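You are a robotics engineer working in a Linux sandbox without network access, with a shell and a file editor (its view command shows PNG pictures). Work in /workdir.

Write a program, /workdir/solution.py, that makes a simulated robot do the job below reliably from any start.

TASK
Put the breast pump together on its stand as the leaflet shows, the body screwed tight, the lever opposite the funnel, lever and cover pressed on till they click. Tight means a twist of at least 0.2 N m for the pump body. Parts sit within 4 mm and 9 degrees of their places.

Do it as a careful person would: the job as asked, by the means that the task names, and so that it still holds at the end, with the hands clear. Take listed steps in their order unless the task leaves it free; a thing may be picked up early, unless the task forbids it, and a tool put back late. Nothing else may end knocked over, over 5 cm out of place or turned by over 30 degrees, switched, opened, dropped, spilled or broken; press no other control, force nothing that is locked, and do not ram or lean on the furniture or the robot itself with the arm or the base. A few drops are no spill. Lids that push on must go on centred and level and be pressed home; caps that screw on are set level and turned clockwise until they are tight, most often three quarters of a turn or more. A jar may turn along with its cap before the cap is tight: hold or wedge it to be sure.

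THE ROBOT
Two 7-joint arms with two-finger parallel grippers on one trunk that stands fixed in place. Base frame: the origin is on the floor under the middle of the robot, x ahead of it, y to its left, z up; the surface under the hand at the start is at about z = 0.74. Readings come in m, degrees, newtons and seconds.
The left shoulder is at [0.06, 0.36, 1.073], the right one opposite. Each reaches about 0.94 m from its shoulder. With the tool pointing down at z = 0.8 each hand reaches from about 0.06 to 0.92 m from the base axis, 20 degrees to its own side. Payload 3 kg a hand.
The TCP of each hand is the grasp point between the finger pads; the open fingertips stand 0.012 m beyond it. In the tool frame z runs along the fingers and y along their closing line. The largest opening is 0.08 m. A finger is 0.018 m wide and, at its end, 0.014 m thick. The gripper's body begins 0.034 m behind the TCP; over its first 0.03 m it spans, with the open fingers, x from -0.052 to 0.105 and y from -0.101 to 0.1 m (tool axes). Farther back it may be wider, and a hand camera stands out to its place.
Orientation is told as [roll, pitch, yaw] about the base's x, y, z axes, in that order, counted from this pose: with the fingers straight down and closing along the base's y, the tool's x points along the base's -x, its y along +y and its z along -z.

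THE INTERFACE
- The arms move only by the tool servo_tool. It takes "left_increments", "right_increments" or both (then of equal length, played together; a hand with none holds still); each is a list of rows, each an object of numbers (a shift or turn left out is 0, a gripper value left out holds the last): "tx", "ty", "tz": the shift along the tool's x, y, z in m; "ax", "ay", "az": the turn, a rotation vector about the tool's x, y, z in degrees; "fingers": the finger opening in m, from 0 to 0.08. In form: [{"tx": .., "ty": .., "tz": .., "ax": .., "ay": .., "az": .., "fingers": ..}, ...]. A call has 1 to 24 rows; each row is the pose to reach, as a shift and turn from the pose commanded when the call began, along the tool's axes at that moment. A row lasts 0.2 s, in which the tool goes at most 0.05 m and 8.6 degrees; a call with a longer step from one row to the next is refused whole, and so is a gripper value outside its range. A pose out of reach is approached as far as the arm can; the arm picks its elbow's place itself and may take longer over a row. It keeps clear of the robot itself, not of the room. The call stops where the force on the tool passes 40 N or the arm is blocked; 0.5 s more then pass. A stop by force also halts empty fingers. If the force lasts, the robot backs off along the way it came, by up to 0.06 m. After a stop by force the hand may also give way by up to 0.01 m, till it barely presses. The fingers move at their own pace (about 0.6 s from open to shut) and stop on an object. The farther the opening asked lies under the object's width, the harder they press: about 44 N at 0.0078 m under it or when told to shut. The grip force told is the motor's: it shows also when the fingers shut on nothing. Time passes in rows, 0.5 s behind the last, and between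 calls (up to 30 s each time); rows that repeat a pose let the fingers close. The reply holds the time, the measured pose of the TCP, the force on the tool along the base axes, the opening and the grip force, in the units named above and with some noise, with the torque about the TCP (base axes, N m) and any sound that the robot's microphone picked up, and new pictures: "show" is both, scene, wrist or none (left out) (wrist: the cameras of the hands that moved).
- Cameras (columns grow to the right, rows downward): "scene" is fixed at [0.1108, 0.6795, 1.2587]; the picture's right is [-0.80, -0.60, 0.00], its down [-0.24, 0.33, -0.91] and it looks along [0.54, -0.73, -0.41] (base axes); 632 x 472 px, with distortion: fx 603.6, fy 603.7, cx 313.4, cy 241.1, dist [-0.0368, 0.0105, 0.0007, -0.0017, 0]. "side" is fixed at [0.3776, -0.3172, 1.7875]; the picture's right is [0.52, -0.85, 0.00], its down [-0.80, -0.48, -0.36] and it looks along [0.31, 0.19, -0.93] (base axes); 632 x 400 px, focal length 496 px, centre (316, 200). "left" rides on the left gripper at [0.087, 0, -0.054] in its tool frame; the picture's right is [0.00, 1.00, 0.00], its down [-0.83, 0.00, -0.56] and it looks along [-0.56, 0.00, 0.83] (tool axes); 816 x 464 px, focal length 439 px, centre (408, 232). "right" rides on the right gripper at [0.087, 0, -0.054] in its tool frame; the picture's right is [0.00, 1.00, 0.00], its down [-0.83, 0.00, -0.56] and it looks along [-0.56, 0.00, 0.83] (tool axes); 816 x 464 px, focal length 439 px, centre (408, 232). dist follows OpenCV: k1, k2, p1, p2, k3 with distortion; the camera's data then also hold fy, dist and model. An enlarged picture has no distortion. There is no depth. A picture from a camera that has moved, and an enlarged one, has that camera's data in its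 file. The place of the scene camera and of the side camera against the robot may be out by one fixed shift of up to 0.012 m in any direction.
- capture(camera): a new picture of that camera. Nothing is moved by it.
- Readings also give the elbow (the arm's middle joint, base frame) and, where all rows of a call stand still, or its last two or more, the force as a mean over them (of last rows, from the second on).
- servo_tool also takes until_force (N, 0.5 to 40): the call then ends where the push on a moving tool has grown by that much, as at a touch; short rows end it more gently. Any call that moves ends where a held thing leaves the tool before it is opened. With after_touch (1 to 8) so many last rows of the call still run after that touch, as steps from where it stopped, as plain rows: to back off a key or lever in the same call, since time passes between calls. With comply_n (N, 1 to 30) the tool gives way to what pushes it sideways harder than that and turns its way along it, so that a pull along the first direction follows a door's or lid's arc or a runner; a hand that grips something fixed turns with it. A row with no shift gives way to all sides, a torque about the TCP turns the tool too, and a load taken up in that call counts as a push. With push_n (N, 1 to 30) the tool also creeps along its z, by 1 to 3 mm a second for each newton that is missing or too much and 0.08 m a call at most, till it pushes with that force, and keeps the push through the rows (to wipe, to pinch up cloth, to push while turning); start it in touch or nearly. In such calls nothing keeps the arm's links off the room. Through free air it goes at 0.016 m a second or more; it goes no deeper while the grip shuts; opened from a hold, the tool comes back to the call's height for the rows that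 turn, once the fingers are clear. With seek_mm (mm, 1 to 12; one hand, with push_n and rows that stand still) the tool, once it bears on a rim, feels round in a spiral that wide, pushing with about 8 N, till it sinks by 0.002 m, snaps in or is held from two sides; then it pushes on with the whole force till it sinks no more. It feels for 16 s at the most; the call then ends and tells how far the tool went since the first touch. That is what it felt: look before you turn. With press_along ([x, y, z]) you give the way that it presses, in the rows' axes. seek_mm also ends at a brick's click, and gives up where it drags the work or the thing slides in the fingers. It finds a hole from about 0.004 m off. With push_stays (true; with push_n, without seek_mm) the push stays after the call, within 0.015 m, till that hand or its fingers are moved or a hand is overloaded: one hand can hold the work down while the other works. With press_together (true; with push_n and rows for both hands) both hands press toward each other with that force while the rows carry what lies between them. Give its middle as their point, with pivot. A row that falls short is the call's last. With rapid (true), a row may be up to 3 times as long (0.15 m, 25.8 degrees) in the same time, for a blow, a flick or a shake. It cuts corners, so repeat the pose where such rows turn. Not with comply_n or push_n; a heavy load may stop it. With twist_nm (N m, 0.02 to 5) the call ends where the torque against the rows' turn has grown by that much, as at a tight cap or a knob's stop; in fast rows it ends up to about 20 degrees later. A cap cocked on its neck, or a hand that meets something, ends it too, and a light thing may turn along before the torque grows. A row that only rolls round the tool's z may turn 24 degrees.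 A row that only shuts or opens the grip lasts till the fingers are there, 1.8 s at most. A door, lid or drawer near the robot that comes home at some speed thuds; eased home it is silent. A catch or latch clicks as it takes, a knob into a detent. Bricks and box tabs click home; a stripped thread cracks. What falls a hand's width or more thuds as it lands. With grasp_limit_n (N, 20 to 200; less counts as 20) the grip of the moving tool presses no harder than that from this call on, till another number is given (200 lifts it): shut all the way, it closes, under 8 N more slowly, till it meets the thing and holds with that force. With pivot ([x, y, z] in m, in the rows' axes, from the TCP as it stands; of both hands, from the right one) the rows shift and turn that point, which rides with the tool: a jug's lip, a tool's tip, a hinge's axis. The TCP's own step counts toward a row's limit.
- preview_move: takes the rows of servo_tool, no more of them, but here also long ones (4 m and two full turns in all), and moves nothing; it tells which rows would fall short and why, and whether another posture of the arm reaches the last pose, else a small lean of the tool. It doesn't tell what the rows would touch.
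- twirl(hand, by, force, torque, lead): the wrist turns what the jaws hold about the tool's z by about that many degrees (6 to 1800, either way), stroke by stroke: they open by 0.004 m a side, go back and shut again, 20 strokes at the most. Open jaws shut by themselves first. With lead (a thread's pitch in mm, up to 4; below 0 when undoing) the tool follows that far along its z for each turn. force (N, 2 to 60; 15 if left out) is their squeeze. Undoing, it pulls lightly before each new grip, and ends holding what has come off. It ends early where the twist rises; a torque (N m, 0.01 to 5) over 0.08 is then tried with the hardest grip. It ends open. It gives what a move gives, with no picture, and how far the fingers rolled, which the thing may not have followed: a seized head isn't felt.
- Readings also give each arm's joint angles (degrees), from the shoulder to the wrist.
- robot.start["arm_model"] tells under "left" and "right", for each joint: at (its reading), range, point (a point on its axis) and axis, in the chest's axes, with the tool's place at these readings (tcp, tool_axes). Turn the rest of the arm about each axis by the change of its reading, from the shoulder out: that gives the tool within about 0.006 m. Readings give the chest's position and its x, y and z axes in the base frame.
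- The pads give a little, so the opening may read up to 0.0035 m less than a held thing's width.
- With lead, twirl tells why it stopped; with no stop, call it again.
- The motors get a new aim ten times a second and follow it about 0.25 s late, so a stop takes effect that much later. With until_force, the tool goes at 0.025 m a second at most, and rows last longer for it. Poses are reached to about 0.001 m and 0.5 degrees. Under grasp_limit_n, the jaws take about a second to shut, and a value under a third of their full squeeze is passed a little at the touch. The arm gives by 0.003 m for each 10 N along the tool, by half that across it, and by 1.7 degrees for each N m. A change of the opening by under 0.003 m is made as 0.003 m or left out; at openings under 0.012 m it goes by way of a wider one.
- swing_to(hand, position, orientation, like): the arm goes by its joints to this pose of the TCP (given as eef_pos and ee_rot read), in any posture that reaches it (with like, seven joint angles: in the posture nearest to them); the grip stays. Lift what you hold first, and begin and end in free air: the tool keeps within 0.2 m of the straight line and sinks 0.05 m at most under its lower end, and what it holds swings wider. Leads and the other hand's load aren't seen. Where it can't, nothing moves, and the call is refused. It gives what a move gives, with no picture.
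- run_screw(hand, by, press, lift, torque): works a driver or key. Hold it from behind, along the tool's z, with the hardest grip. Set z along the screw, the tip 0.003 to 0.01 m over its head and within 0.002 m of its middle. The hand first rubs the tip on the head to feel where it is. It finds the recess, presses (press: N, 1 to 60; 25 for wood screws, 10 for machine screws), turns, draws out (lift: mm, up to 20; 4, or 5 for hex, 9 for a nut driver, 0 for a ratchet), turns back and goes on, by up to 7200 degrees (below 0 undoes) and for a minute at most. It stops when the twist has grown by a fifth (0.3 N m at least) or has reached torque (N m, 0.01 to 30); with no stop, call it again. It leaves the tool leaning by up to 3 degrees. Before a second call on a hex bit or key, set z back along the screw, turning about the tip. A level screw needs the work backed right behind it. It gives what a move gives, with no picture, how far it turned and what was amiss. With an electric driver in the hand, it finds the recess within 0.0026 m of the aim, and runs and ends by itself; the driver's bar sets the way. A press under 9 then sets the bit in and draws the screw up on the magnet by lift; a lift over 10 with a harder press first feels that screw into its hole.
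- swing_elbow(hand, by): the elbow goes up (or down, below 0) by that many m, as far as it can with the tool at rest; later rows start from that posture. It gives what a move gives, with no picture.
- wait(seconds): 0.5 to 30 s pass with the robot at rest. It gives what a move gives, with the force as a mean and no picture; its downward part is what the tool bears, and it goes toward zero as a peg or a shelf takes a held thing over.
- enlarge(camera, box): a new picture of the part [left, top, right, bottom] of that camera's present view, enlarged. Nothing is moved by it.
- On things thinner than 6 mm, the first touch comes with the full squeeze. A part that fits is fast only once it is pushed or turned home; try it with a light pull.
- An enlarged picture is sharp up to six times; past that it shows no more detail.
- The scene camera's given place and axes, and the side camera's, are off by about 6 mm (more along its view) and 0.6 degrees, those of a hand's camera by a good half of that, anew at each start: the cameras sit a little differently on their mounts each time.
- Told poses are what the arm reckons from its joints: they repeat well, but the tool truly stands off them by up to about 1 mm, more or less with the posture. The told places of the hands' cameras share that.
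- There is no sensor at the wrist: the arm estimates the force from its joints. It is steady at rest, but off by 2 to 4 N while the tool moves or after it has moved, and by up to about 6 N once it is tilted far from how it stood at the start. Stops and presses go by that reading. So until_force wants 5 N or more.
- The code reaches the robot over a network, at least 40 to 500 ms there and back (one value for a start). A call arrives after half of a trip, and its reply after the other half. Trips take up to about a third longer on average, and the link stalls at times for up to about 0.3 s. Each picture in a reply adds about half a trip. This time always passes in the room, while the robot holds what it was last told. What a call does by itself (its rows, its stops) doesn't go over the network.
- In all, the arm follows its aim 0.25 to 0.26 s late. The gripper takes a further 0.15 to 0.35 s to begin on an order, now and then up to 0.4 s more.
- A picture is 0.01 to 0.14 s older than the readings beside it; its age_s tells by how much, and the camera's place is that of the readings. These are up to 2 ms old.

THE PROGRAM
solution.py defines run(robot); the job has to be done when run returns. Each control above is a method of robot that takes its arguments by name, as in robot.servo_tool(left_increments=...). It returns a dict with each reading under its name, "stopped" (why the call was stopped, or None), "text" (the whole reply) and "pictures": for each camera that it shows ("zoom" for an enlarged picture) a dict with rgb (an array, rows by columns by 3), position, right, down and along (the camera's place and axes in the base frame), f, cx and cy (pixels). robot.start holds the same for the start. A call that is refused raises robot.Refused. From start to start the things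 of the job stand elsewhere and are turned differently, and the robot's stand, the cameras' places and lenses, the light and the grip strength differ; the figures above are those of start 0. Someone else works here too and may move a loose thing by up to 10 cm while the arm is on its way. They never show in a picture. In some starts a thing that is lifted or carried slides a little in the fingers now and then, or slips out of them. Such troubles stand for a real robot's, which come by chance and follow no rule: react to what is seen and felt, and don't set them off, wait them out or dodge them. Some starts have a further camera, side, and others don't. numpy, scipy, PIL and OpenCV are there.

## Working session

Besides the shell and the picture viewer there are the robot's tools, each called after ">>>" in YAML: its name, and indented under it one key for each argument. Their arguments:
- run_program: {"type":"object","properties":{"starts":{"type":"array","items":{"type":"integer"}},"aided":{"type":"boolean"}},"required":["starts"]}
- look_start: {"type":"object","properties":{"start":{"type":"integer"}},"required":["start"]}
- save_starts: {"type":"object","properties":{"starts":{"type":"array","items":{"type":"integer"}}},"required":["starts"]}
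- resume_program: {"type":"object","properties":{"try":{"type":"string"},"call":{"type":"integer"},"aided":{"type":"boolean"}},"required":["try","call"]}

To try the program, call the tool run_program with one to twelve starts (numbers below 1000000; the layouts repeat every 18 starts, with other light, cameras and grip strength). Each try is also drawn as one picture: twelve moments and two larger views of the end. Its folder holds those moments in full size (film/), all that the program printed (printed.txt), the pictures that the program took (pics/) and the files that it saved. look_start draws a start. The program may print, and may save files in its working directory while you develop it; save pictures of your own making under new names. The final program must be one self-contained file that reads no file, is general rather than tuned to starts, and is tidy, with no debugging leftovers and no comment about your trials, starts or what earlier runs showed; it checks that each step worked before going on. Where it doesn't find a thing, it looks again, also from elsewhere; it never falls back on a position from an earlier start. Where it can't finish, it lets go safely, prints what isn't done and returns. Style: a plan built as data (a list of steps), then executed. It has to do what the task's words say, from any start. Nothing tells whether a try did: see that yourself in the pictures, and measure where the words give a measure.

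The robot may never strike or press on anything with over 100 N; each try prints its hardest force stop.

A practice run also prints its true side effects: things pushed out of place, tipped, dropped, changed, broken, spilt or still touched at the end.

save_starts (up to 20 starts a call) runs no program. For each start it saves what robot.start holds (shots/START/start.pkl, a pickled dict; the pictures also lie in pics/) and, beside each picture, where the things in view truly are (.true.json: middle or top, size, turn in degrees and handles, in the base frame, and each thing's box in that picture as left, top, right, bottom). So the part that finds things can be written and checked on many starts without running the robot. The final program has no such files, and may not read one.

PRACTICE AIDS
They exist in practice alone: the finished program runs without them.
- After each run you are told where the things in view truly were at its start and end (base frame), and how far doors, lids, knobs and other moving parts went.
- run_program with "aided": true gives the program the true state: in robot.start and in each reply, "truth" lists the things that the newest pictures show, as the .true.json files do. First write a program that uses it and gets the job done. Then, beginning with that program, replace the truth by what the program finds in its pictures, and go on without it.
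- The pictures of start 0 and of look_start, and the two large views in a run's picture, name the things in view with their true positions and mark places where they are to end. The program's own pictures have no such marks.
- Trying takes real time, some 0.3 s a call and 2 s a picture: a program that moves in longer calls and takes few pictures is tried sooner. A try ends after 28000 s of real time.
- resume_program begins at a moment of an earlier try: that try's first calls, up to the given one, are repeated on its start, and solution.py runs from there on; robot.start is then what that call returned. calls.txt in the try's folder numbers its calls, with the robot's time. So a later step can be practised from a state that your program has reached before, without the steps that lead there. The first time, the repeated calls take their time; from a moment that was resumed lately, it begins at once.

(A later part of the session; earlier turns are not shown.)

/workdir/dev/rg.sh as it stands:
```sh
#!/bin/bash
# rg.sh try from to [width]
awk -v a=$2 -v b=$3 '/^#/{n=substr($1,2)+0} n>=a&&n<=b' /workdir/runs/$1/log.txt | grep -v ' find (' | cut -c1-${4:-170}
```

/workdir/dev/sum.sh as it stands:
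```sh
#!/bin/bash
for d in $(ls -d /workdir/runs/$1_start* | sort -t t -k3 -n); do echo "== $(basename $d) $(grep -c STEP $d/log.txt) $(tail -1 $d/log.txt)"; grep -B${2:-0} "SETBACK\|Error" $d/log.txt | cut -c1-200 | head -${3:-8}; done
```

View /workdir/runs/050_start127/film.png

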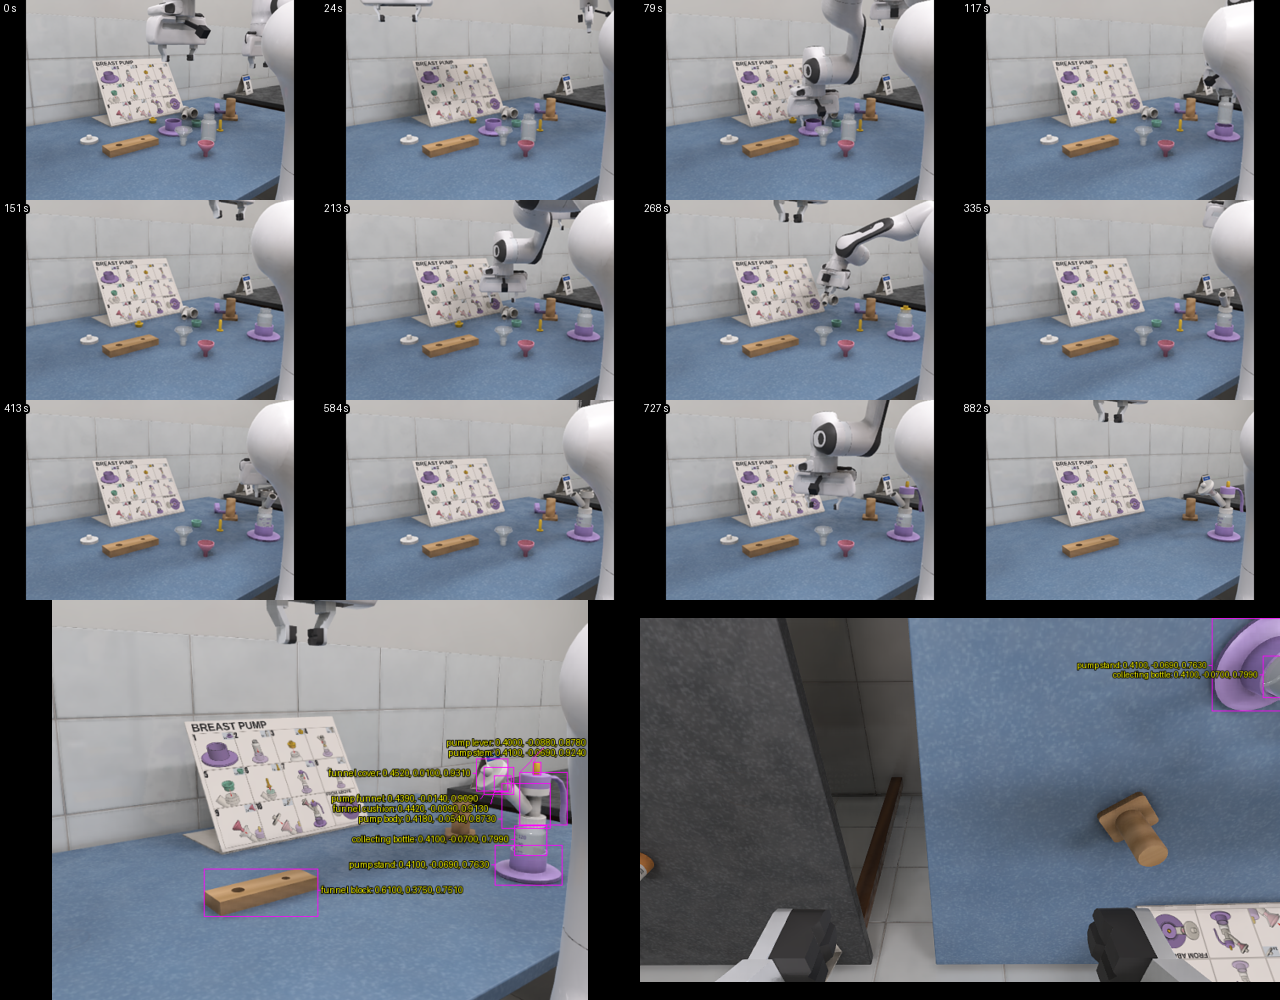

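>>> run_program:
  starts: [118,119,120,123,124,131,128,129,130,132,133,134]

```text
start 118: the program ran to its end; ended at 920 s after 626 calls; force stops 0; side effects: none; picture: runs/051_start118/film.png
truly, at the start (base frame, m): pump stand middle [0.601, 0.091, 0.763], turned -91.0 degrees; collecting bottle middle [0.5, -0.166, 0.787], turned -172.0 degrees; pump valve middle [0.516, -0.043, 0.752], turned 58.0 degrees; pump diaphragm middle [0.615, -0.066, 0.752], turned -117.0 degrees; pump stem middle [0.638, -0.225, 0.763], turned 29.0 degrees; pump funnel middle [0.751, 0.355, 0.769], turned 90.0 degrees; funnel cushion middle [0.762, 0.271, 0.762], turned -154.0 degrees; pump body middle [0.764, 0.087, 0.76], turned -154.0 degrees; pump lever middle [0.721, -0.213, 0.76], turned -167.0 degrees; funnel cover middle [0.417, 0.173, 0.752], turned 3.0 degrees; funnel block middle [0.61, 0.275, 0.751], turned -90.0 degrees; lever post middle [0.747, -0.284, 0.787], turned -61.0 degrees
truly, at the end (base frame, m): pump stand middle [0.589, 0.07, 0.763], turned -92.0 degrees; collecting bottle middle [0.589, 0.07, 0.799], turned -156.0 degrees; pump valve middle [0.589, 0.07, 0.846], turned 48.0 degrees; pump diaphragm middle [0.589, 0.07, 0.909], turned -108.0 degrees; pump stem middle [0.589, 0.07, 0.924], turned 87.0 degrees; pump funnel middle [0.635, 0.112, 0.909], turned 115.0 degrees; funnel cushion middle [0.64, 0.116, 0.913], turned -143.0 degrees; pump body middle [0.603, 0.082, 0.873], turned -137.0 degrees; pump lever middle [0.574, 0.056, 0.878], turned -138.0 degrees; funnel cover middle [0.656, 0.131, 0.931], turned 12.0 degrees
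The pump is put together.

start 119: the program ran to its end; ended at 917 s after 607 calls; force stops 0; side effects: none; picture: runs/051_start119/film.png
truly, at the start (base frame, m): pump stand middle [0.738, 0.095, 0.763], turned 86.0 degrees; collecting bottle middle [0.733, -0.019, 0.787], turned 59.0 degrees; pump valve middle [0.571, 0.258, 0.752], turned -47.0 degrees; pump diaphragm middle [0.465, -0.04, 0.752], turned -20.0 degrees; pump stem middle [0.664, -0.253, 0.763], turned -74.0 degrees; pump funnel middle [0.751, 0.252, 0.769], turned -34.0 degrees; funnel cushion middle [0.565, -0.048, 0.762], turned 46.0 degrees; pump body middle [0.899, 0.395, 0.76], turned 115.0 degrees; pump lever middle [0.853, -0.254, 0.761], turned -42.0 degrees; funnel cover middle [0.707, 0.496, 0.752], turned 141.0 degrees; lever post middle [0.74, -0.22, 0.787], turned -90.0 degrees; funnel block middle [0.66, 0.325, 0.751], turned -90.0 degrees
truly, at the end (base frame, m): pump stand middle [0.53, 0.113, 0.763], turned 56.0 degrees; collecting bottle middle [0.53, 0.113, 0.799], turned 51.0 degrees; pump valve middle [0.531, 0.114, 0.846], turned -84.0 degrees; pump diaphragm middle [0.531, 0.113, 0.909], turned 25.0 degrees; pump stem middle [0.531, 0.114, 0.924], turned -81.0 degrees; pump funnel middle [0.579, 0.153, 0.909], turned -4.0 degrees; funnel cushion middle [0.583, 0.157, 0.912], turned 129.0 degrees; pump body middle [0.544, 0.125, 0.873], turned -141.0 degrees; pump lever middle [0.514, 0.1, 0.878], turned -141.0 degrees; funnel cover middle [0.6, 0.171, 0.931], turned 128.0 degrees
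The pump is put together.

start 120: the program ran to its end; ended at 907 s after 551 calls; force stops 0; side effects: none; picture: runs/051_start120/film.png
truly, at the start (base frame, m): pump stand middle [0.681, 0.136, 0.763], turned 168.0 degrees; collecting bottle middle [0.686, -0.02, 0.787], turned -150.0 degrees; pump valve middle [0.697, 0.303, 0.752], turned -52.0 degrees; pump diaphragm middle [0.53, -0.052, 0.752], turned 70.0 degrees; pump stem middle [0.607, -0.216, 0.763], turned 88.0 degrees; pump funnel middle [0.442, 0.347, 0.769], turned -131.0 degrees; funnel cushion middle [0.769, 0.279, 0.762], turned 113.0 degrees; pump body middle [0.488, 0.041, 0.76], turned 9.0 degrees; pump lever middle [0.845, -0.143, 0.761], turned 178.0 degrees; funnel cover middle [0.621, 0.495, 0.752], turned 61.0 degrees; funnel block middle [0.61, 0.325, 0.751], turned -90.0 degrees; lever post middle [0.69, -0.22, 0.787], turned -90.0 degrees
truly, at the end (base frame, m): pump stand middle [0.378, -0.129, 0.763], turned 122.0 degrees; collecting bottle middle [0.379, -0.129, 0.799], turned -28.0 degrees; pump valve middle [0.379, -0.128, 0.846], turned 23.0 degrees; pump diaphragm middle [0.378, -0.129, 0.909], turned 76.0 degrees; pump stem middle [0.379, -0.129, 0.924], turned 63.0 degrees; pump funnel middle [0.43, -0.092, 0.909], turned -145.0 degrees; funnel cushion middle [0.435, -0.089, 0.912], turned 103.0 degrees; pump body middle [0.394, -0.118, 0.873], turned -145.0 degrees; pump lever middle [0.361, -0.14, 0.878], turned -147.0 degrees; funnel cover middle [0.453, -0.076, 0.931], turned 39.0 degrees; funnel block middle [0.61, 0.325, 0.751], turned -90.0 degrees
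The pump is put together.

start 123: the program ran to its end; ended at 911 s after 564 calls; force stops 1, the hardest at 40 N; side effects: none; picture: runs/051_start123/film.png
truly, at the start (base frame, m): pump stand middle [0.687, -0.054, 0.763], turned -152.0 degrees; collecting bottle middle [0.5, -0.26, 0.787], turned 24.0 degrees; pump valve middle [0.506, -0.08, 0.752], turned 74.0 degrees; pump diaphragm middle [0.462, -0.014, 0.752], turned 25.0 degrees; pump stem middle [0.692, -0.179, 0.763], turned -75.0 degrees; pump funnel middle [0.488, 0.1, 0.769], turned 149.0 degrees; funnel cushion middle [0.71, 0.205, 0.762], turned -59.0 degrees; pump body middle [0.737, 0.095, 0.76], turned 101.0 degrees; pump lever middle [0.827, -0.339, 0.761], turned 137.0 degrees; funnel cover middle [0.773, 0.335, 0.752], turned -59.0 degrees; lever post middle [0.69, -0.32, 0.787], turned -90.0 degrees; funnel block middle [0.61, 0.225, 0.751], turned -90.0 degrees; leaflet middle [0.947, 0.022, 0.873], turned -91.0 degrees
truly, at the end (base frame, m): pump stand middle [0.65, -0.04, 0.763], turned -145.0 degrees; collecting bottle middle [0.65, -0.041, 0.799], turned -165.0 degrees; pump valve middle [0.651, -0.041, 0.846], turned -100.0 degrees; pump diaphragm middle [0.65, -0.04, 0.909], turned -29.0 degrees; pump stem middle [0.65, -0.041, 0.924], turned -83.0 degrees; pump funnel middle [0.592, -0.063, 0.909], turned 115.0 degrees; funnel cushion middle [0.587, -0.065, 0.913], turned -171.0 degrees; pump body middle [0.633, -0.047, 0.873], turned 21.0 degrees; pump lever middle [0.67, -0.033, 0.878], turned 22.0 degrees; funnel cover middle [0.567, -0.072, 0.932], turned -170.0 degrees
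The pump is put together.

start 124: the program ran to its end; ended at 998 s after 575 calls; force stops 0; side effects: none; picture: runs/051_start124/film.png
truly, at the start (base frame, m): pump stand middle [0.761, -0.072, 0.763], turned 145.0 degrees; collecting bottle middle [0.614, -0.285, 0.787], turned 13.0 degrees; pump valve middle [0.623, 0.033, 0.752], turned -104.0 degrees; pump diaphragm middle [0.487, -0.072, 0.752], turned -18.0 degrees; pump stem middle [0.604, -0.128, 0.763], turned -83.0 degrees; pump funnel middle [0.528, 0.09, 0.769], turned 100.0 degrees; funnel cushion middle [0.562, 0.191, 0.762], turned 152.0 degrees; pump body middle [0.861, 0.343, 0.76], turned 162.0 degrees; pump lever middle [0.741, -0.374, 0.761], turned -7.0 degrees; funnel cover middle [0.799, 0.095, 0.752], turned -49.0 degrees; funnel block middle [0.66, 0.275, 0.751], turned -90.0 degrees; lever post middle [0.74, -0.27, 0.787], turned -90.0 degrees; leaflet middle [1.001, 0.053, 0.873], turned -91.0 degrees
truly, at the end (base frame, m): pump stand middle [0.4, 0.033, 0.763], turned 153.0 degrees; collecting bottle middle [0.401, 0.033, 0.799], turned 44.0 degrees; pump valve middle [0.401, 0.034, 0.846], turned -125.0 degrees; pump diaphragm middle [0.401, 0.033, 0.909], turned -27.0 degrees; pump stem middle [0.401, 0.033, 0.924], turned -42.0 degrees; pump funnel middle [0.436, 0.084, 0.909], turned 176.0 degrees; funnel cushion middle [0.439, 0.089, 0.913], turned -142.0 degrees; pump body middle [0.411, 0.048, 0.873], turned -125.0 degrees; pump lever middle [0.389, 0.016, 0.878], turned -125.0 degrees; funnel cover middle [0.452, 0.107, 0.932], turned -38.0 degrees
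The pump is put together.

start 131: the program ran to its end; ended at 1035 s after 614 calls; force stops 0; side effects: none; picture: runs/051_start131/film.png
truly, at the start (base frame, m): pump stand middle [0.651, 0.118, 0.763], turned -178.0 degrees; collecting bottle middle [0.637, -0.084, 0.787], turned 168.0 degrees; pump valve middle [0.547, -0.072, 0.752], turned 38.0 degrees; pump diaphragm middle [0.768, 0.046, 0.752], turned 73.0 degrees; pump stem middle [0.516, -0.207, 0.763], turned 116.0 degrees; pump funnel middle [0.488, 0.334, 0.769], turned 124.0 degrees; funnel cushion middle [0.768, 0.123, 0.762], turned -79.0 degrees; pump body middle [0.522, 0.122, 0.76], turned 119.0 degrees; pump lever middle [0.809, -0.235, 0.761], turned -42.0 degrees; funnel cover middle [0.667, 0.482, 0.752], turned 62.0 degrees; lever post middle [0.69, -0.22, 0.787], turned -90.0 degrees; funnel block middle [0.61, 0.325, 0.751], turned -90.0 degrees
truly, at the end (base frame, m): pump stand middle [0.388, -0.019, 0.763], turned 144.0 degrees; collecting bottle middle [0.389, -0.019, 0.799], turned -36.0 degrees; pump valve middle [0.389, -0.019, 0.846], turned 136.0 degrees; pump diaphragm middle [0.388, -0.019, 0.909], turned 97.0 degrees; pump stem middle [0.388, -0.02, 0.924], turned 122.0 degrees; pump funnel middle [0.451, -0.013, 0.909], turned 96.0 degrees; funnel cushion middle [0.457, -0.012, 0.912], turned -103.0 degrees; pump body middle [0.407, -0.017, 0.873], turned -174.0 degrees; pump lever middle [0.368, -0.021, 0.878], turned -175.0 degrees; funnel cover middle [0.479, -0.01, 0.931], turned 20.0 degrees; funnel block middle [0.61, 0.325, 0.751], turned -90.0 degrees
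Setback: the left hand didn't get hold of a part
The pump is put together.

start 128: the program ran to its end; ended at 1018 s after 555 calls; force stops 0; side effects: none; picture: runs/051_start128/film.png
truly, at the start (base frame, m): pump stand middle [0.492, 0.101, 0.763], turned 111.0 degrees; collecting bottle middle [0.644, 0.15, 0.787], turned 149.0 degrees; pump valve middle [0.728, 0.253, 0.752], turned -12.0 degrees; pump diaphragm middle [0.499, -0.082, 0.752], turned 104.0 degrees; pump stem middle [0.584, -0.123, 0.763], turned -49.0 degrees; pump funnel middle [0.42, 0.238, 0.769], turned 3.0 degrees; funnel cushion middle [0.709, 0.364, 0.762], turned 21.0 degrees; pump body middle [0.504, 0.385, 0.76], turned -93.0 degrees; pump lever middle [0.729, -0.025, 0.761], turned 77.0 degrees; funnel cover middle [0.774, 0.116, 0.752], turned 98.0 degrees; funnel block middle [0.61, 0.325, 0.751], turned -90.0 degrees; lever post middle [0.69, -0.22, 0.787], turned -90.0 degrees
truly, at the end (base frame, m): pump stand middle [0.491, 0.1, 0.763], turned 111.0 degrees; collecting bottle middle [0.49, 0.1, 0.799], turned 120.0 degrees; pump valve middle [0.49, 0.1, 0.846], turned -83.0 degrees; pump diaphragm middle [0.49, 0.099, 0.909], turned 95.0 degrees; pump stem middle [0.49, 0.099, 0.924], turned -44.0 degrees; pump funnel middle [0.533, 0.145, 0.909], turned 11.0 degrees; funnel cushion middle [0.538, 0.149, 0.913], turned 10.0 degrees; pump body middle [0.503, 0.113, 0.873], turned -134.0 degrees; pump lever middle [0.476, 0.085, 0.878], turned -134.0 degrees; funnel cover middle [0.553, 0.164, 0.931], turned 96.0 degrees; funnel block middle [0.61, 0.325, 0.751], turned -90.0 degrees
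The pump is put together.

start 129: the program ran to its end; ended at 922 s after 576 calls; force stops 0; side effects: none; picture: runs/051_start129/film.png
truly, at the start (base frame, m): pump stand middle [0.714, 0.13, 0.763], turned 4.0 degrees; collecting bottle middle [0.75, -0.027, 0.787], turned 36.0 degrees; pump valve middle [0.548, 0.036, 0.752], turned 42.0 degrees; pump diaphragm middle [0.845, 0.08, 0.752], turned -118.0 degrees; pump stem middle [0.832, -0.061, 0.763], turned 165.0 degrees; pump funnel middle [0.581, 0.276, 0.769], turned 79.0 degrees; funnel cushion middle [0.555, 0.159, 0.762], turned -86.0 degrees; pump body middle [0.784, 0.285, 0.76], turned 146.0 degrees; pump lever middle [0.759, -0.154, 0.761], turned 80.0 degrees; funnel cover middle [0.815, 0.457, 0.752], turned -52.0 degrees; lever post middle [0.747, -0.243, 0.787], turned -85.0 degrees; funnel block middle [0.66, 0.325, 0.751], turned -90.0 degrees
truly, at the end (base frame, m): pump stand middle [0.521, -0.129, 0.763], turned -26.0 degrees; collecting bottle middle [0.521, -0.128, 0.799], turned -162.0 degrees; pump valve middle [0.521, -0.128, 0.846], turned 176.0 degrees; pump diaphragm middle [0.522, -0.129, 0.909], turned 173.0 degrees; pump stem middle [0.522, -0.129, 0.924], turned -127.0 degrees; pump funnel middle [0.459, -0.136, 0.909], turned -36.0 degrees; funnel cushion middle [0.453, -0.136, 0.912], turned 143.0 degrees; pump body middle [0.503, -0.131, 0.873], turned 7.0 degrees; pump lever middle [0.541, -0.126, 0.878], turned 7.0 degrees; funnel cover middle [0.431, -0.138, 0.931], turned 171.0 degrees
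The pump is put together.

start 130: the program ran to its end; ended at 993 s after 641 calls; force stops 0; side effects: none; picture: runs/051_start130/film.png
truly, at the start (base frame, m): pump stand middle [0.7, 0.1, 0.763], turned -90.0 degrees; collecting bottle middle [0.804, -0.067, 0.787], turned -112.0 degrees; pump valve middle [0.598, 0.014, 0.752], turned -170.0 degrees; pump diaphragm middle [0.693, -0.046, 0.752], turned -139.0 degrees; pump stem middle [0.521, -0.101, 0.763], turned -27.0 degrees; pump funnel middle [0.512, 0.175, 0.769], turned 134.0 degrees; funnel cushion middle [0.825, 0.099, 0.762], turned 129.0 degrees; pump body middle [0.812, 0.292, 0.76], turned -10.0 degrees; pump lever middle [0.49, -0.001, 0.761], turned -116.0 degrees; funnel cover middle [0.811, 0.413, 0.752], turned 79.0 degrees; lever post middle [0.74, -0.22, 0.787], turned -90.0 degrees; funnel block middle [0.66, 0.325, 0.751], turned -90.0 degrees
truly, at the end (base frame, m): pump stand middle [0.611, 0.119, 0.763], turned -112.0 degrees; collecting bottle middle [0.611, 0.12, 0.799], turned 136.0 degrees; pump valve middle [0.612, 0.12, 0.846], turned 55.0 degrees; pump diaphragm middle [0.611, 0.119, 0.909], turned -125.0 degrees; pump stem middle [0.611, 0.12, 0.924], turned 19.0 degrees; pump funnel middle [0.557, 0.089, 0.909], turned 72.0 degrees; funnel cushion middle [0.552, 0.086, 0.912], turned 29.0 degrees; pump body middle [0.596, 0.111, 0.873], turned 29.0 degrees; pump lever middle [0.63, 0.13, 0.878], turned 29.0 degrees; funnel cover middle [0.532, 0.076, 0.931], turned -45.0 degrees
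Setback: the cushion has slipped out of the fingers
The pump is put together.

start 132: the program ran to its end; ended at 855 s after 573 calls; force stops 0; side effects: none; picture: runs/051_start132/film.png
truly, at the start (base frame, m): pump stand middle [0.729, 0.176, 0.763], turned 59.0 degrees; collecting bottle middle [0.546, 0.053, 0.787], turned -53.0 degrees; pump valve middle [0.552, 0.175, 0.752], turned 171.0 degrees; pump diaphragm middle [0.666, 0.055, 0.752], turned 10.0 degrees; pump stem middle [0.771, 0.004, 0.763], turned -156.0 degrees; pump funnel middle [0.654, 0.538, 0.769], turned 141.0 degrees; funnel cushion middle [0.547, 0.243, 0.762], turned -174.0 degrees; pump body middle [0.71, 0.32, 0.78], turned -76.0 degrees; pump lever middle [0.723, -0.179, 0.76], turned 54.0 degrees; funnel cover middle [0.711, 0.433, 0.752], turned -4.0 degrees; lever post middle [0.67, -0.233, 0.787], turned -63.0 degrees; funnel block middle [0.61, 0.375, 0.751], turned -90.0 degrees; leaflet middle [0.946, 0.14, 0.873], turned -91.0 degrees
truly, at the end (base frame, m): pump stand middle [0.499, -0.12, 0.763], turned 6.0 degrees; collecting bottle middle [0.499, -0.119, 0.799], turned 105.0 degrees; pump valve middle [0.498, -0.119, 0.846], turned -40.0 degrees; pump diaphragm middle [0.498, -0.12, 0.909], turned -14.0 degrees; pump stem middle [0.498, -0.119, 0.924], turned 150.0 degrees; pump funnel middle [0.437, -0.126, 0.909], turned 32.0 degrees; funnel cushion middle [0.431, -0.126, 0.913], turned 102.0 degrees; pump body middle [0.481, -0.121, 0.873], turned 6.0 degrees; pump lever middle [0.519, -0.117, 0.878], turned 6.0 degrees; funnel cover middle [0.41, -0.128, 0.932], turned -120.0 degrees; funnel block middle [0.61, 0.375, 0.751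], turned -90.0 degrees
Setback: the body caught on its way in
The pump is put together.

start 133: the program ran to its end; ended at 1262 s after 718 calls; force stops 0; side effects: none; picture: runs/051_start133/film.png
truly, at the start (base frame, m): pump stand middle [0.59, 0.153, 0.763], turned 79.0 degrees; collecting bottle middle [0.454, 0.072, 0.787], turned 113.0 degrees; pump valve middle [0.376, 0.002, 0.752], turned 85.0 degrees; pump diaphragm middle [0.81, 0.036, 0.752], turned 97.0 degrees; pump stem middle [0.549, 0.026, 0.763], turned 58.0 degrees; pump funnel middle [0.58, 0.532, 0.769], turned 71.0 degrees; funnel cushion middle [0.762, 0.284, 0.762], turned -63.0 degrees; pump body middle [0.775, 0.191, 0.76], turned -99.0 degrees; pump lever middle [0.805, -0.165, 0.761], turned 109.0 degrees; funnel cover middle [0.704, 0.427, 0.752], turned 28.0 degrees; funnel block middle [0.61, 0.375, 0.751], turned -90.0 degrees; lever post middle [0.69, -0.17, 0.787], turned -90.0 degrees
truly, at the end (base frame, m): pump stand middle [0.502, -0.128, 0.763], turned 71.0 degrees; collecting bottle middle [0.501, -0.127, 0.799], turned -152.0 degrees; pump valve middle [0.502, -0.126, 0.846], turned -145.0 degrees; pump diaphragm middle [0.502, -0.127, 0.909], turned 35.0 degrees; pump stem middle [0.502, -0.127, 0.924], turned 35.0 degrees; pump funnel middle [0.439, -0.131, 0.909], turned -66.0 degrees; funnel cushion middle [0.433, -0.132, 0.912], turned -175.0 degrees; pump body middle [0.483, -0.128, 0.873], turned 4.0 degrees; pump lever middle [0.522, -0.125, 0.878], turned 5.0 degrees; funnel cover middle [0.411, -0.133, 0.931], turned -95.0 degrees; funnel block middle [0.61, 0.375, 0.751], turned -90.0 degrees
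Setback: the lever has slipped out of the fingers
Setback: the cushion isn't on the pump
The pump is put together.

start 134: the program ran to its end; ended at 1541 s after 766 calls; force stops 0; side effects: none; picture: runs/051_start134/film.png
truly, at the start (base frame, m): pump stand middle [0.485, 0.046, 0.763], turned -122.0 degrees; collecting bottle middle [0.752, 0.029, 0.787], turned 60.0 degrees; pump valve middle [0.599, -0.154, 0.752], turned 116.0 degrees; pump diaphragm middle [0.659, -0.064, 0.752], turned 172.0 degrees; pump stem middle [0.798, -0.094, 0.763], turned 21.0 degrees; pump funnel middle [0.465, 0.242, 0.769], turned -68.0 degrees; funnel cushion middle [0.768, 0.406, 0.762], turned -160.0 degrees; pump body middle [0.741, 0.282, 0.76], turned 96.0 degrees; pump lever middle [0.754, -0.304, 0.761], turned 155.0 degrees; funnel cover middle [0.644, 0.135, 0.752], turned 179.0 degrees; lever post middle [0.69, -0.22, 0.787], turned -90.0 degrees; funnel block middle [0.61, 0.325, 0.751], turned -90.0 degrees; leaflet middle [0.951, 0.092, 0.873], turned -91.0 degrees
truly, at the end (base frame, m): pump stand middle [0.485, 0.047, 0.763], turned -122.0 degrees; collecting bottle middle [0.485, 0.047, 0.799], turned 72.0 degrees; pump valve middle [0.485, 0.047, 0.846], turned 117.0 degrees; pump diaphragm middle [0.484, 0.047, 0.909], turned -151.0 degrees; pump stem middle [0.485, 0.047, 0.924], turned 70.0 degrees; pump funnel middle [0.519, 0.099, 0.909], turned -120.0 degrees; funnel cushion middle [0.522, 0.104, 0.913], turned -179.0 degrees; pump body middle [0.495, 0.062, 0.873], turned -123.0 degrees; pump lever middle [0.473, 0.029, 0.878], turned -124.0 degrees; funnel cover middle [0.534, 0.123, 0.931], turned -16.0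 degrees; funnel block middle [0.61, 0.325, 0.751], turned -90.0 degrees
Setback: the lever has slipped out of the fingers
Setback: the funnel has slipped out of the fingers
Setback: the cover isn't where it was
The pump is put together.
```

```bash
cd /workdir && dev/sum.sh 051 0 10
```

```text
== 051_start118 13 #626 920s END real 1.48e+03 cpu 125
== 051_start119 13 #607 917s END real 1.56e+03 cpu 164
== 051_start120 13 #551 907s END real 1.48e+03 cpu 136
== 051_start123 13 #564 911s END real 1.45e+03 cpu 141
== 051_start124 13 #575 998s END real 1.54e+03 cpu 132
== 051_start128 13 #555 1018s END real 1.59e+03 cpu 139
== 051_start129 13 #576 922s END real 1.48e+03 cpu 137
== 051_start130 14 #641 993s END real 1.54e+03 cpu 225
#513 760s SETBACK the cushion has slipped out of the fingers
== 051_start131 14 #614 1035s END real 1.65e+03 cpu 196
#531 888s SETBACK the left hand didn't get hold of a part
== 051_start132 14 #573 854s END real 1.39e+03 cpu 119
#155 216s SETBACK the body caught on its way in
== 051_start133 15 #718 1262s END real 1.82e+03 cpu 270
#411 676s SETBACK the lever has slipped out of the fingers
--
#590 1003s SETBACK the cushion isn't on the pump
== 051_start134 16 #766 1540s END real 2.12e+03 cpu 244
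#431 844s SETBACK the lever has slipped out of the fingers
--
#537 1059s SETBACK the funnel has slipped out of the fingers
--
#682 1358s SETBACK the cover isn't where it was
```

```bash
cd /workdir && dev/rg.sh 051_start132 135 185 150; echo; dev/rg.sh 051_start133 560 650 150
```

```text
#135 192s grip 48.9 50 [0.03 0.29 0.08] 30.2
#138 194s in hand 0.701 [0.48 -0.07 0.51] [-0.09 0.15 -0.15] v138.jpg
#141 202s watch right 0.304 [0.56 -0.32 1.08] [0 -20.8 104.9]
#146 205s in hand 0.694 [-0.31 0.53 -0.11] [0.24 -0.09 -0.07] v146.jpg
#146 205s measure (0.626) pump [-0.26 0.37 0.12] [-0.63 -0.5 0] 0.0746 hold [-0.43 -0.42 0.1] v146.jpg
#146 205s line up [1.2 0.4 -10.7] [-0.22 0.74 -0]
#149 207s in hand 0.7 [0.58 -0.48 -0.11] [-0.01 0.01 0.04] v149.jpg
#149 207s measure (0.687) pump [0.41 0.36 0.02] [0 0.06 0] 0.13 hold [0.67 0.32 0.12] v149.jpg
#149 207s line up [-0.08 -0.46 -0.36] [-0.34 0.03 0]
#151 212s push 14.1 0 give 8.13 [-1.5 0.5 14.1] 48.6
#151 212s pushed 0 [8.4 1.5 0.4]
#154 213s in hand 0.6 [-0.43 0.32 -1.06] [0.19 0.49 -0.36] v154.jpg
#154 213s measure (0.783) pump [0.03 0.04 0.01] [0.01 -0.15 -0] 0.0316 hold [-0.48 -0.17 1.06] v154.jpg
#154 213s seen [7.2 2.2 0.4]
#155 216s SETBACK the body caught on its way in
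#161 223s STEP insert body 1
#163 225s watch right 0.318 [0.56 -0.32 1.08] [0 -20.8 104.9]
#168 228s in hand 0.69 [-0.16 -0.17 -0.16] [0.1 -0 -1.9] v168.jpg
#168 228s measure (0.659) pump [-0 -0.29 -0.32] [-0.06 0.22 0] 0.203 hold [-0.13 0.2 0.15] v168.jpg
#168 228s line up [-0.1 -0.3 -11.1] [-0.1 -0.1 0]
#171 230s in hand 0.701 [0.03 0.08 0.05] [-0.01 0.03 0.01] v171.jpg
#171 230s measure (0.697) pump [-0.01 -0.14 -0.21] [-0.02 0.03 0] 0.238 hold [0.02 -0.07 -0.05] v171.jpg
#171 230s line up [0.04 0.08 0.5] [0.33 0.22 0]
#173 235s push -0.000656 0 give 0.162 [-0.1 0.4 0] 48.6
#174 236s push 4.35 -0.000533 give 2.14 [-0.8 1.1 4.4] 48.6
#174 236s pushed 0 [0 0.42 0.12]
#177 237s in hand 0.709 [-0.34 0.2 -0.23] [-0.04 -0.15 0] v177.jpg
#177 237s measure (0.805) pump [-0 -0.54 -0.11] [-0.06 0.01 -0] 0.263 hold [-0.38 -0.13 0.22] v177.jpg
#177 237s seen [-0.22 0.17 0.09]
#180 241s watch right 0.308 [0.55 -0.31 1.08] [0 -20.8 104.9]
#182 241s review body 0.664 (0.748) [-1.24 0.19 0.21] 0.993 v182.jpg
#182 241s STEP screw body 0
#182 241s screw 0 left 225 733

#562 951s grip 52.2 53 [0.36 -0.04 -0.2] 27.1
#564 952s in hand 0.622 [0.13 -0.52 -0.77] [-0.5 -0.44 0.01] v564.jpg
#564 952s measure (0.652) pump [-1.7 -0.7 0.1] [-0.03 0.15 0.1] 0.675 hold [-0.42 -0.34 0.77] v564.jpg
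#564 952s line up [1.1 0.4 -9.5] [0.58 0.53 -0]
#566 956s in hand 0.642 [-0.08 -0.28 0.19] [-0.09 0.13 -0] v566.jpg
#566 956s measure (0.655) pump [0.29 0.31 0.26] [-0.07 -0.01 -0.05] 0.611 hold [-0.01 -0.31 -0.24] v566.jpg
#566 956s line up [0.4 -0.24 -0.37] [0.13 -0.13 -0]
#568 964s push -0.71 0 give 0.00978 [-0.3 -1 -1.4] 45.5
#569 966s push 1.86 1 give 1.22 [-1.9 -1.3 0.6] 46.2
#570 967s push 5.17 1.48 give 2.11 [-4 -1.5 3.2] 46.2
#570 967s pushed 0 [-1.18 0.97 0.23]
#572 968s in hand 0.675 [-5 4.7 2.3] [1.38 1.2 -0] v572.jpg
#572 968s measure (0.654) pump [1.01 -0.25 -0.69] [-0.05 -0.72 -0.05] 0.549 hold [7.1 0.7 -2.3] v572.jpg
#572 968s seen [1.9 5 2.7]
#578 979s watch right 0.602 [0.52 -0.3 1.01] [0.1 -40.7 119.9]
#582 982s review cushion 0 (0.544 0 [-1.4 0.9 5]) [-0 0 0] 0 v582.jpg
#582 982s watch right 0.574 [0.56 -0.2 1.07] [0 -20.7 150]
#586 995s review cushion 0 (0.512 0 [-1.2 1.1 4.9]) [-0 0 0] 0 v586.jpg
#586 995s watch right 0.923 [0.57 -0.09 1.07] [0 -20.7 -165]
#590 1003s review cushion 0 (0.523 0 [-1.2 0.9 4.8]) [0 0 0] 0 v590.jpg
#590 1003s SETBACK the cushion isn't on the pump
#632 1066s survey leaflet(963 132 873 0) block(610 374 751 0) post(691 -170 787 0) stand(500 -128 763 0) bottle(501 -128 799 1) valve(500 -128 846 1) 
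```

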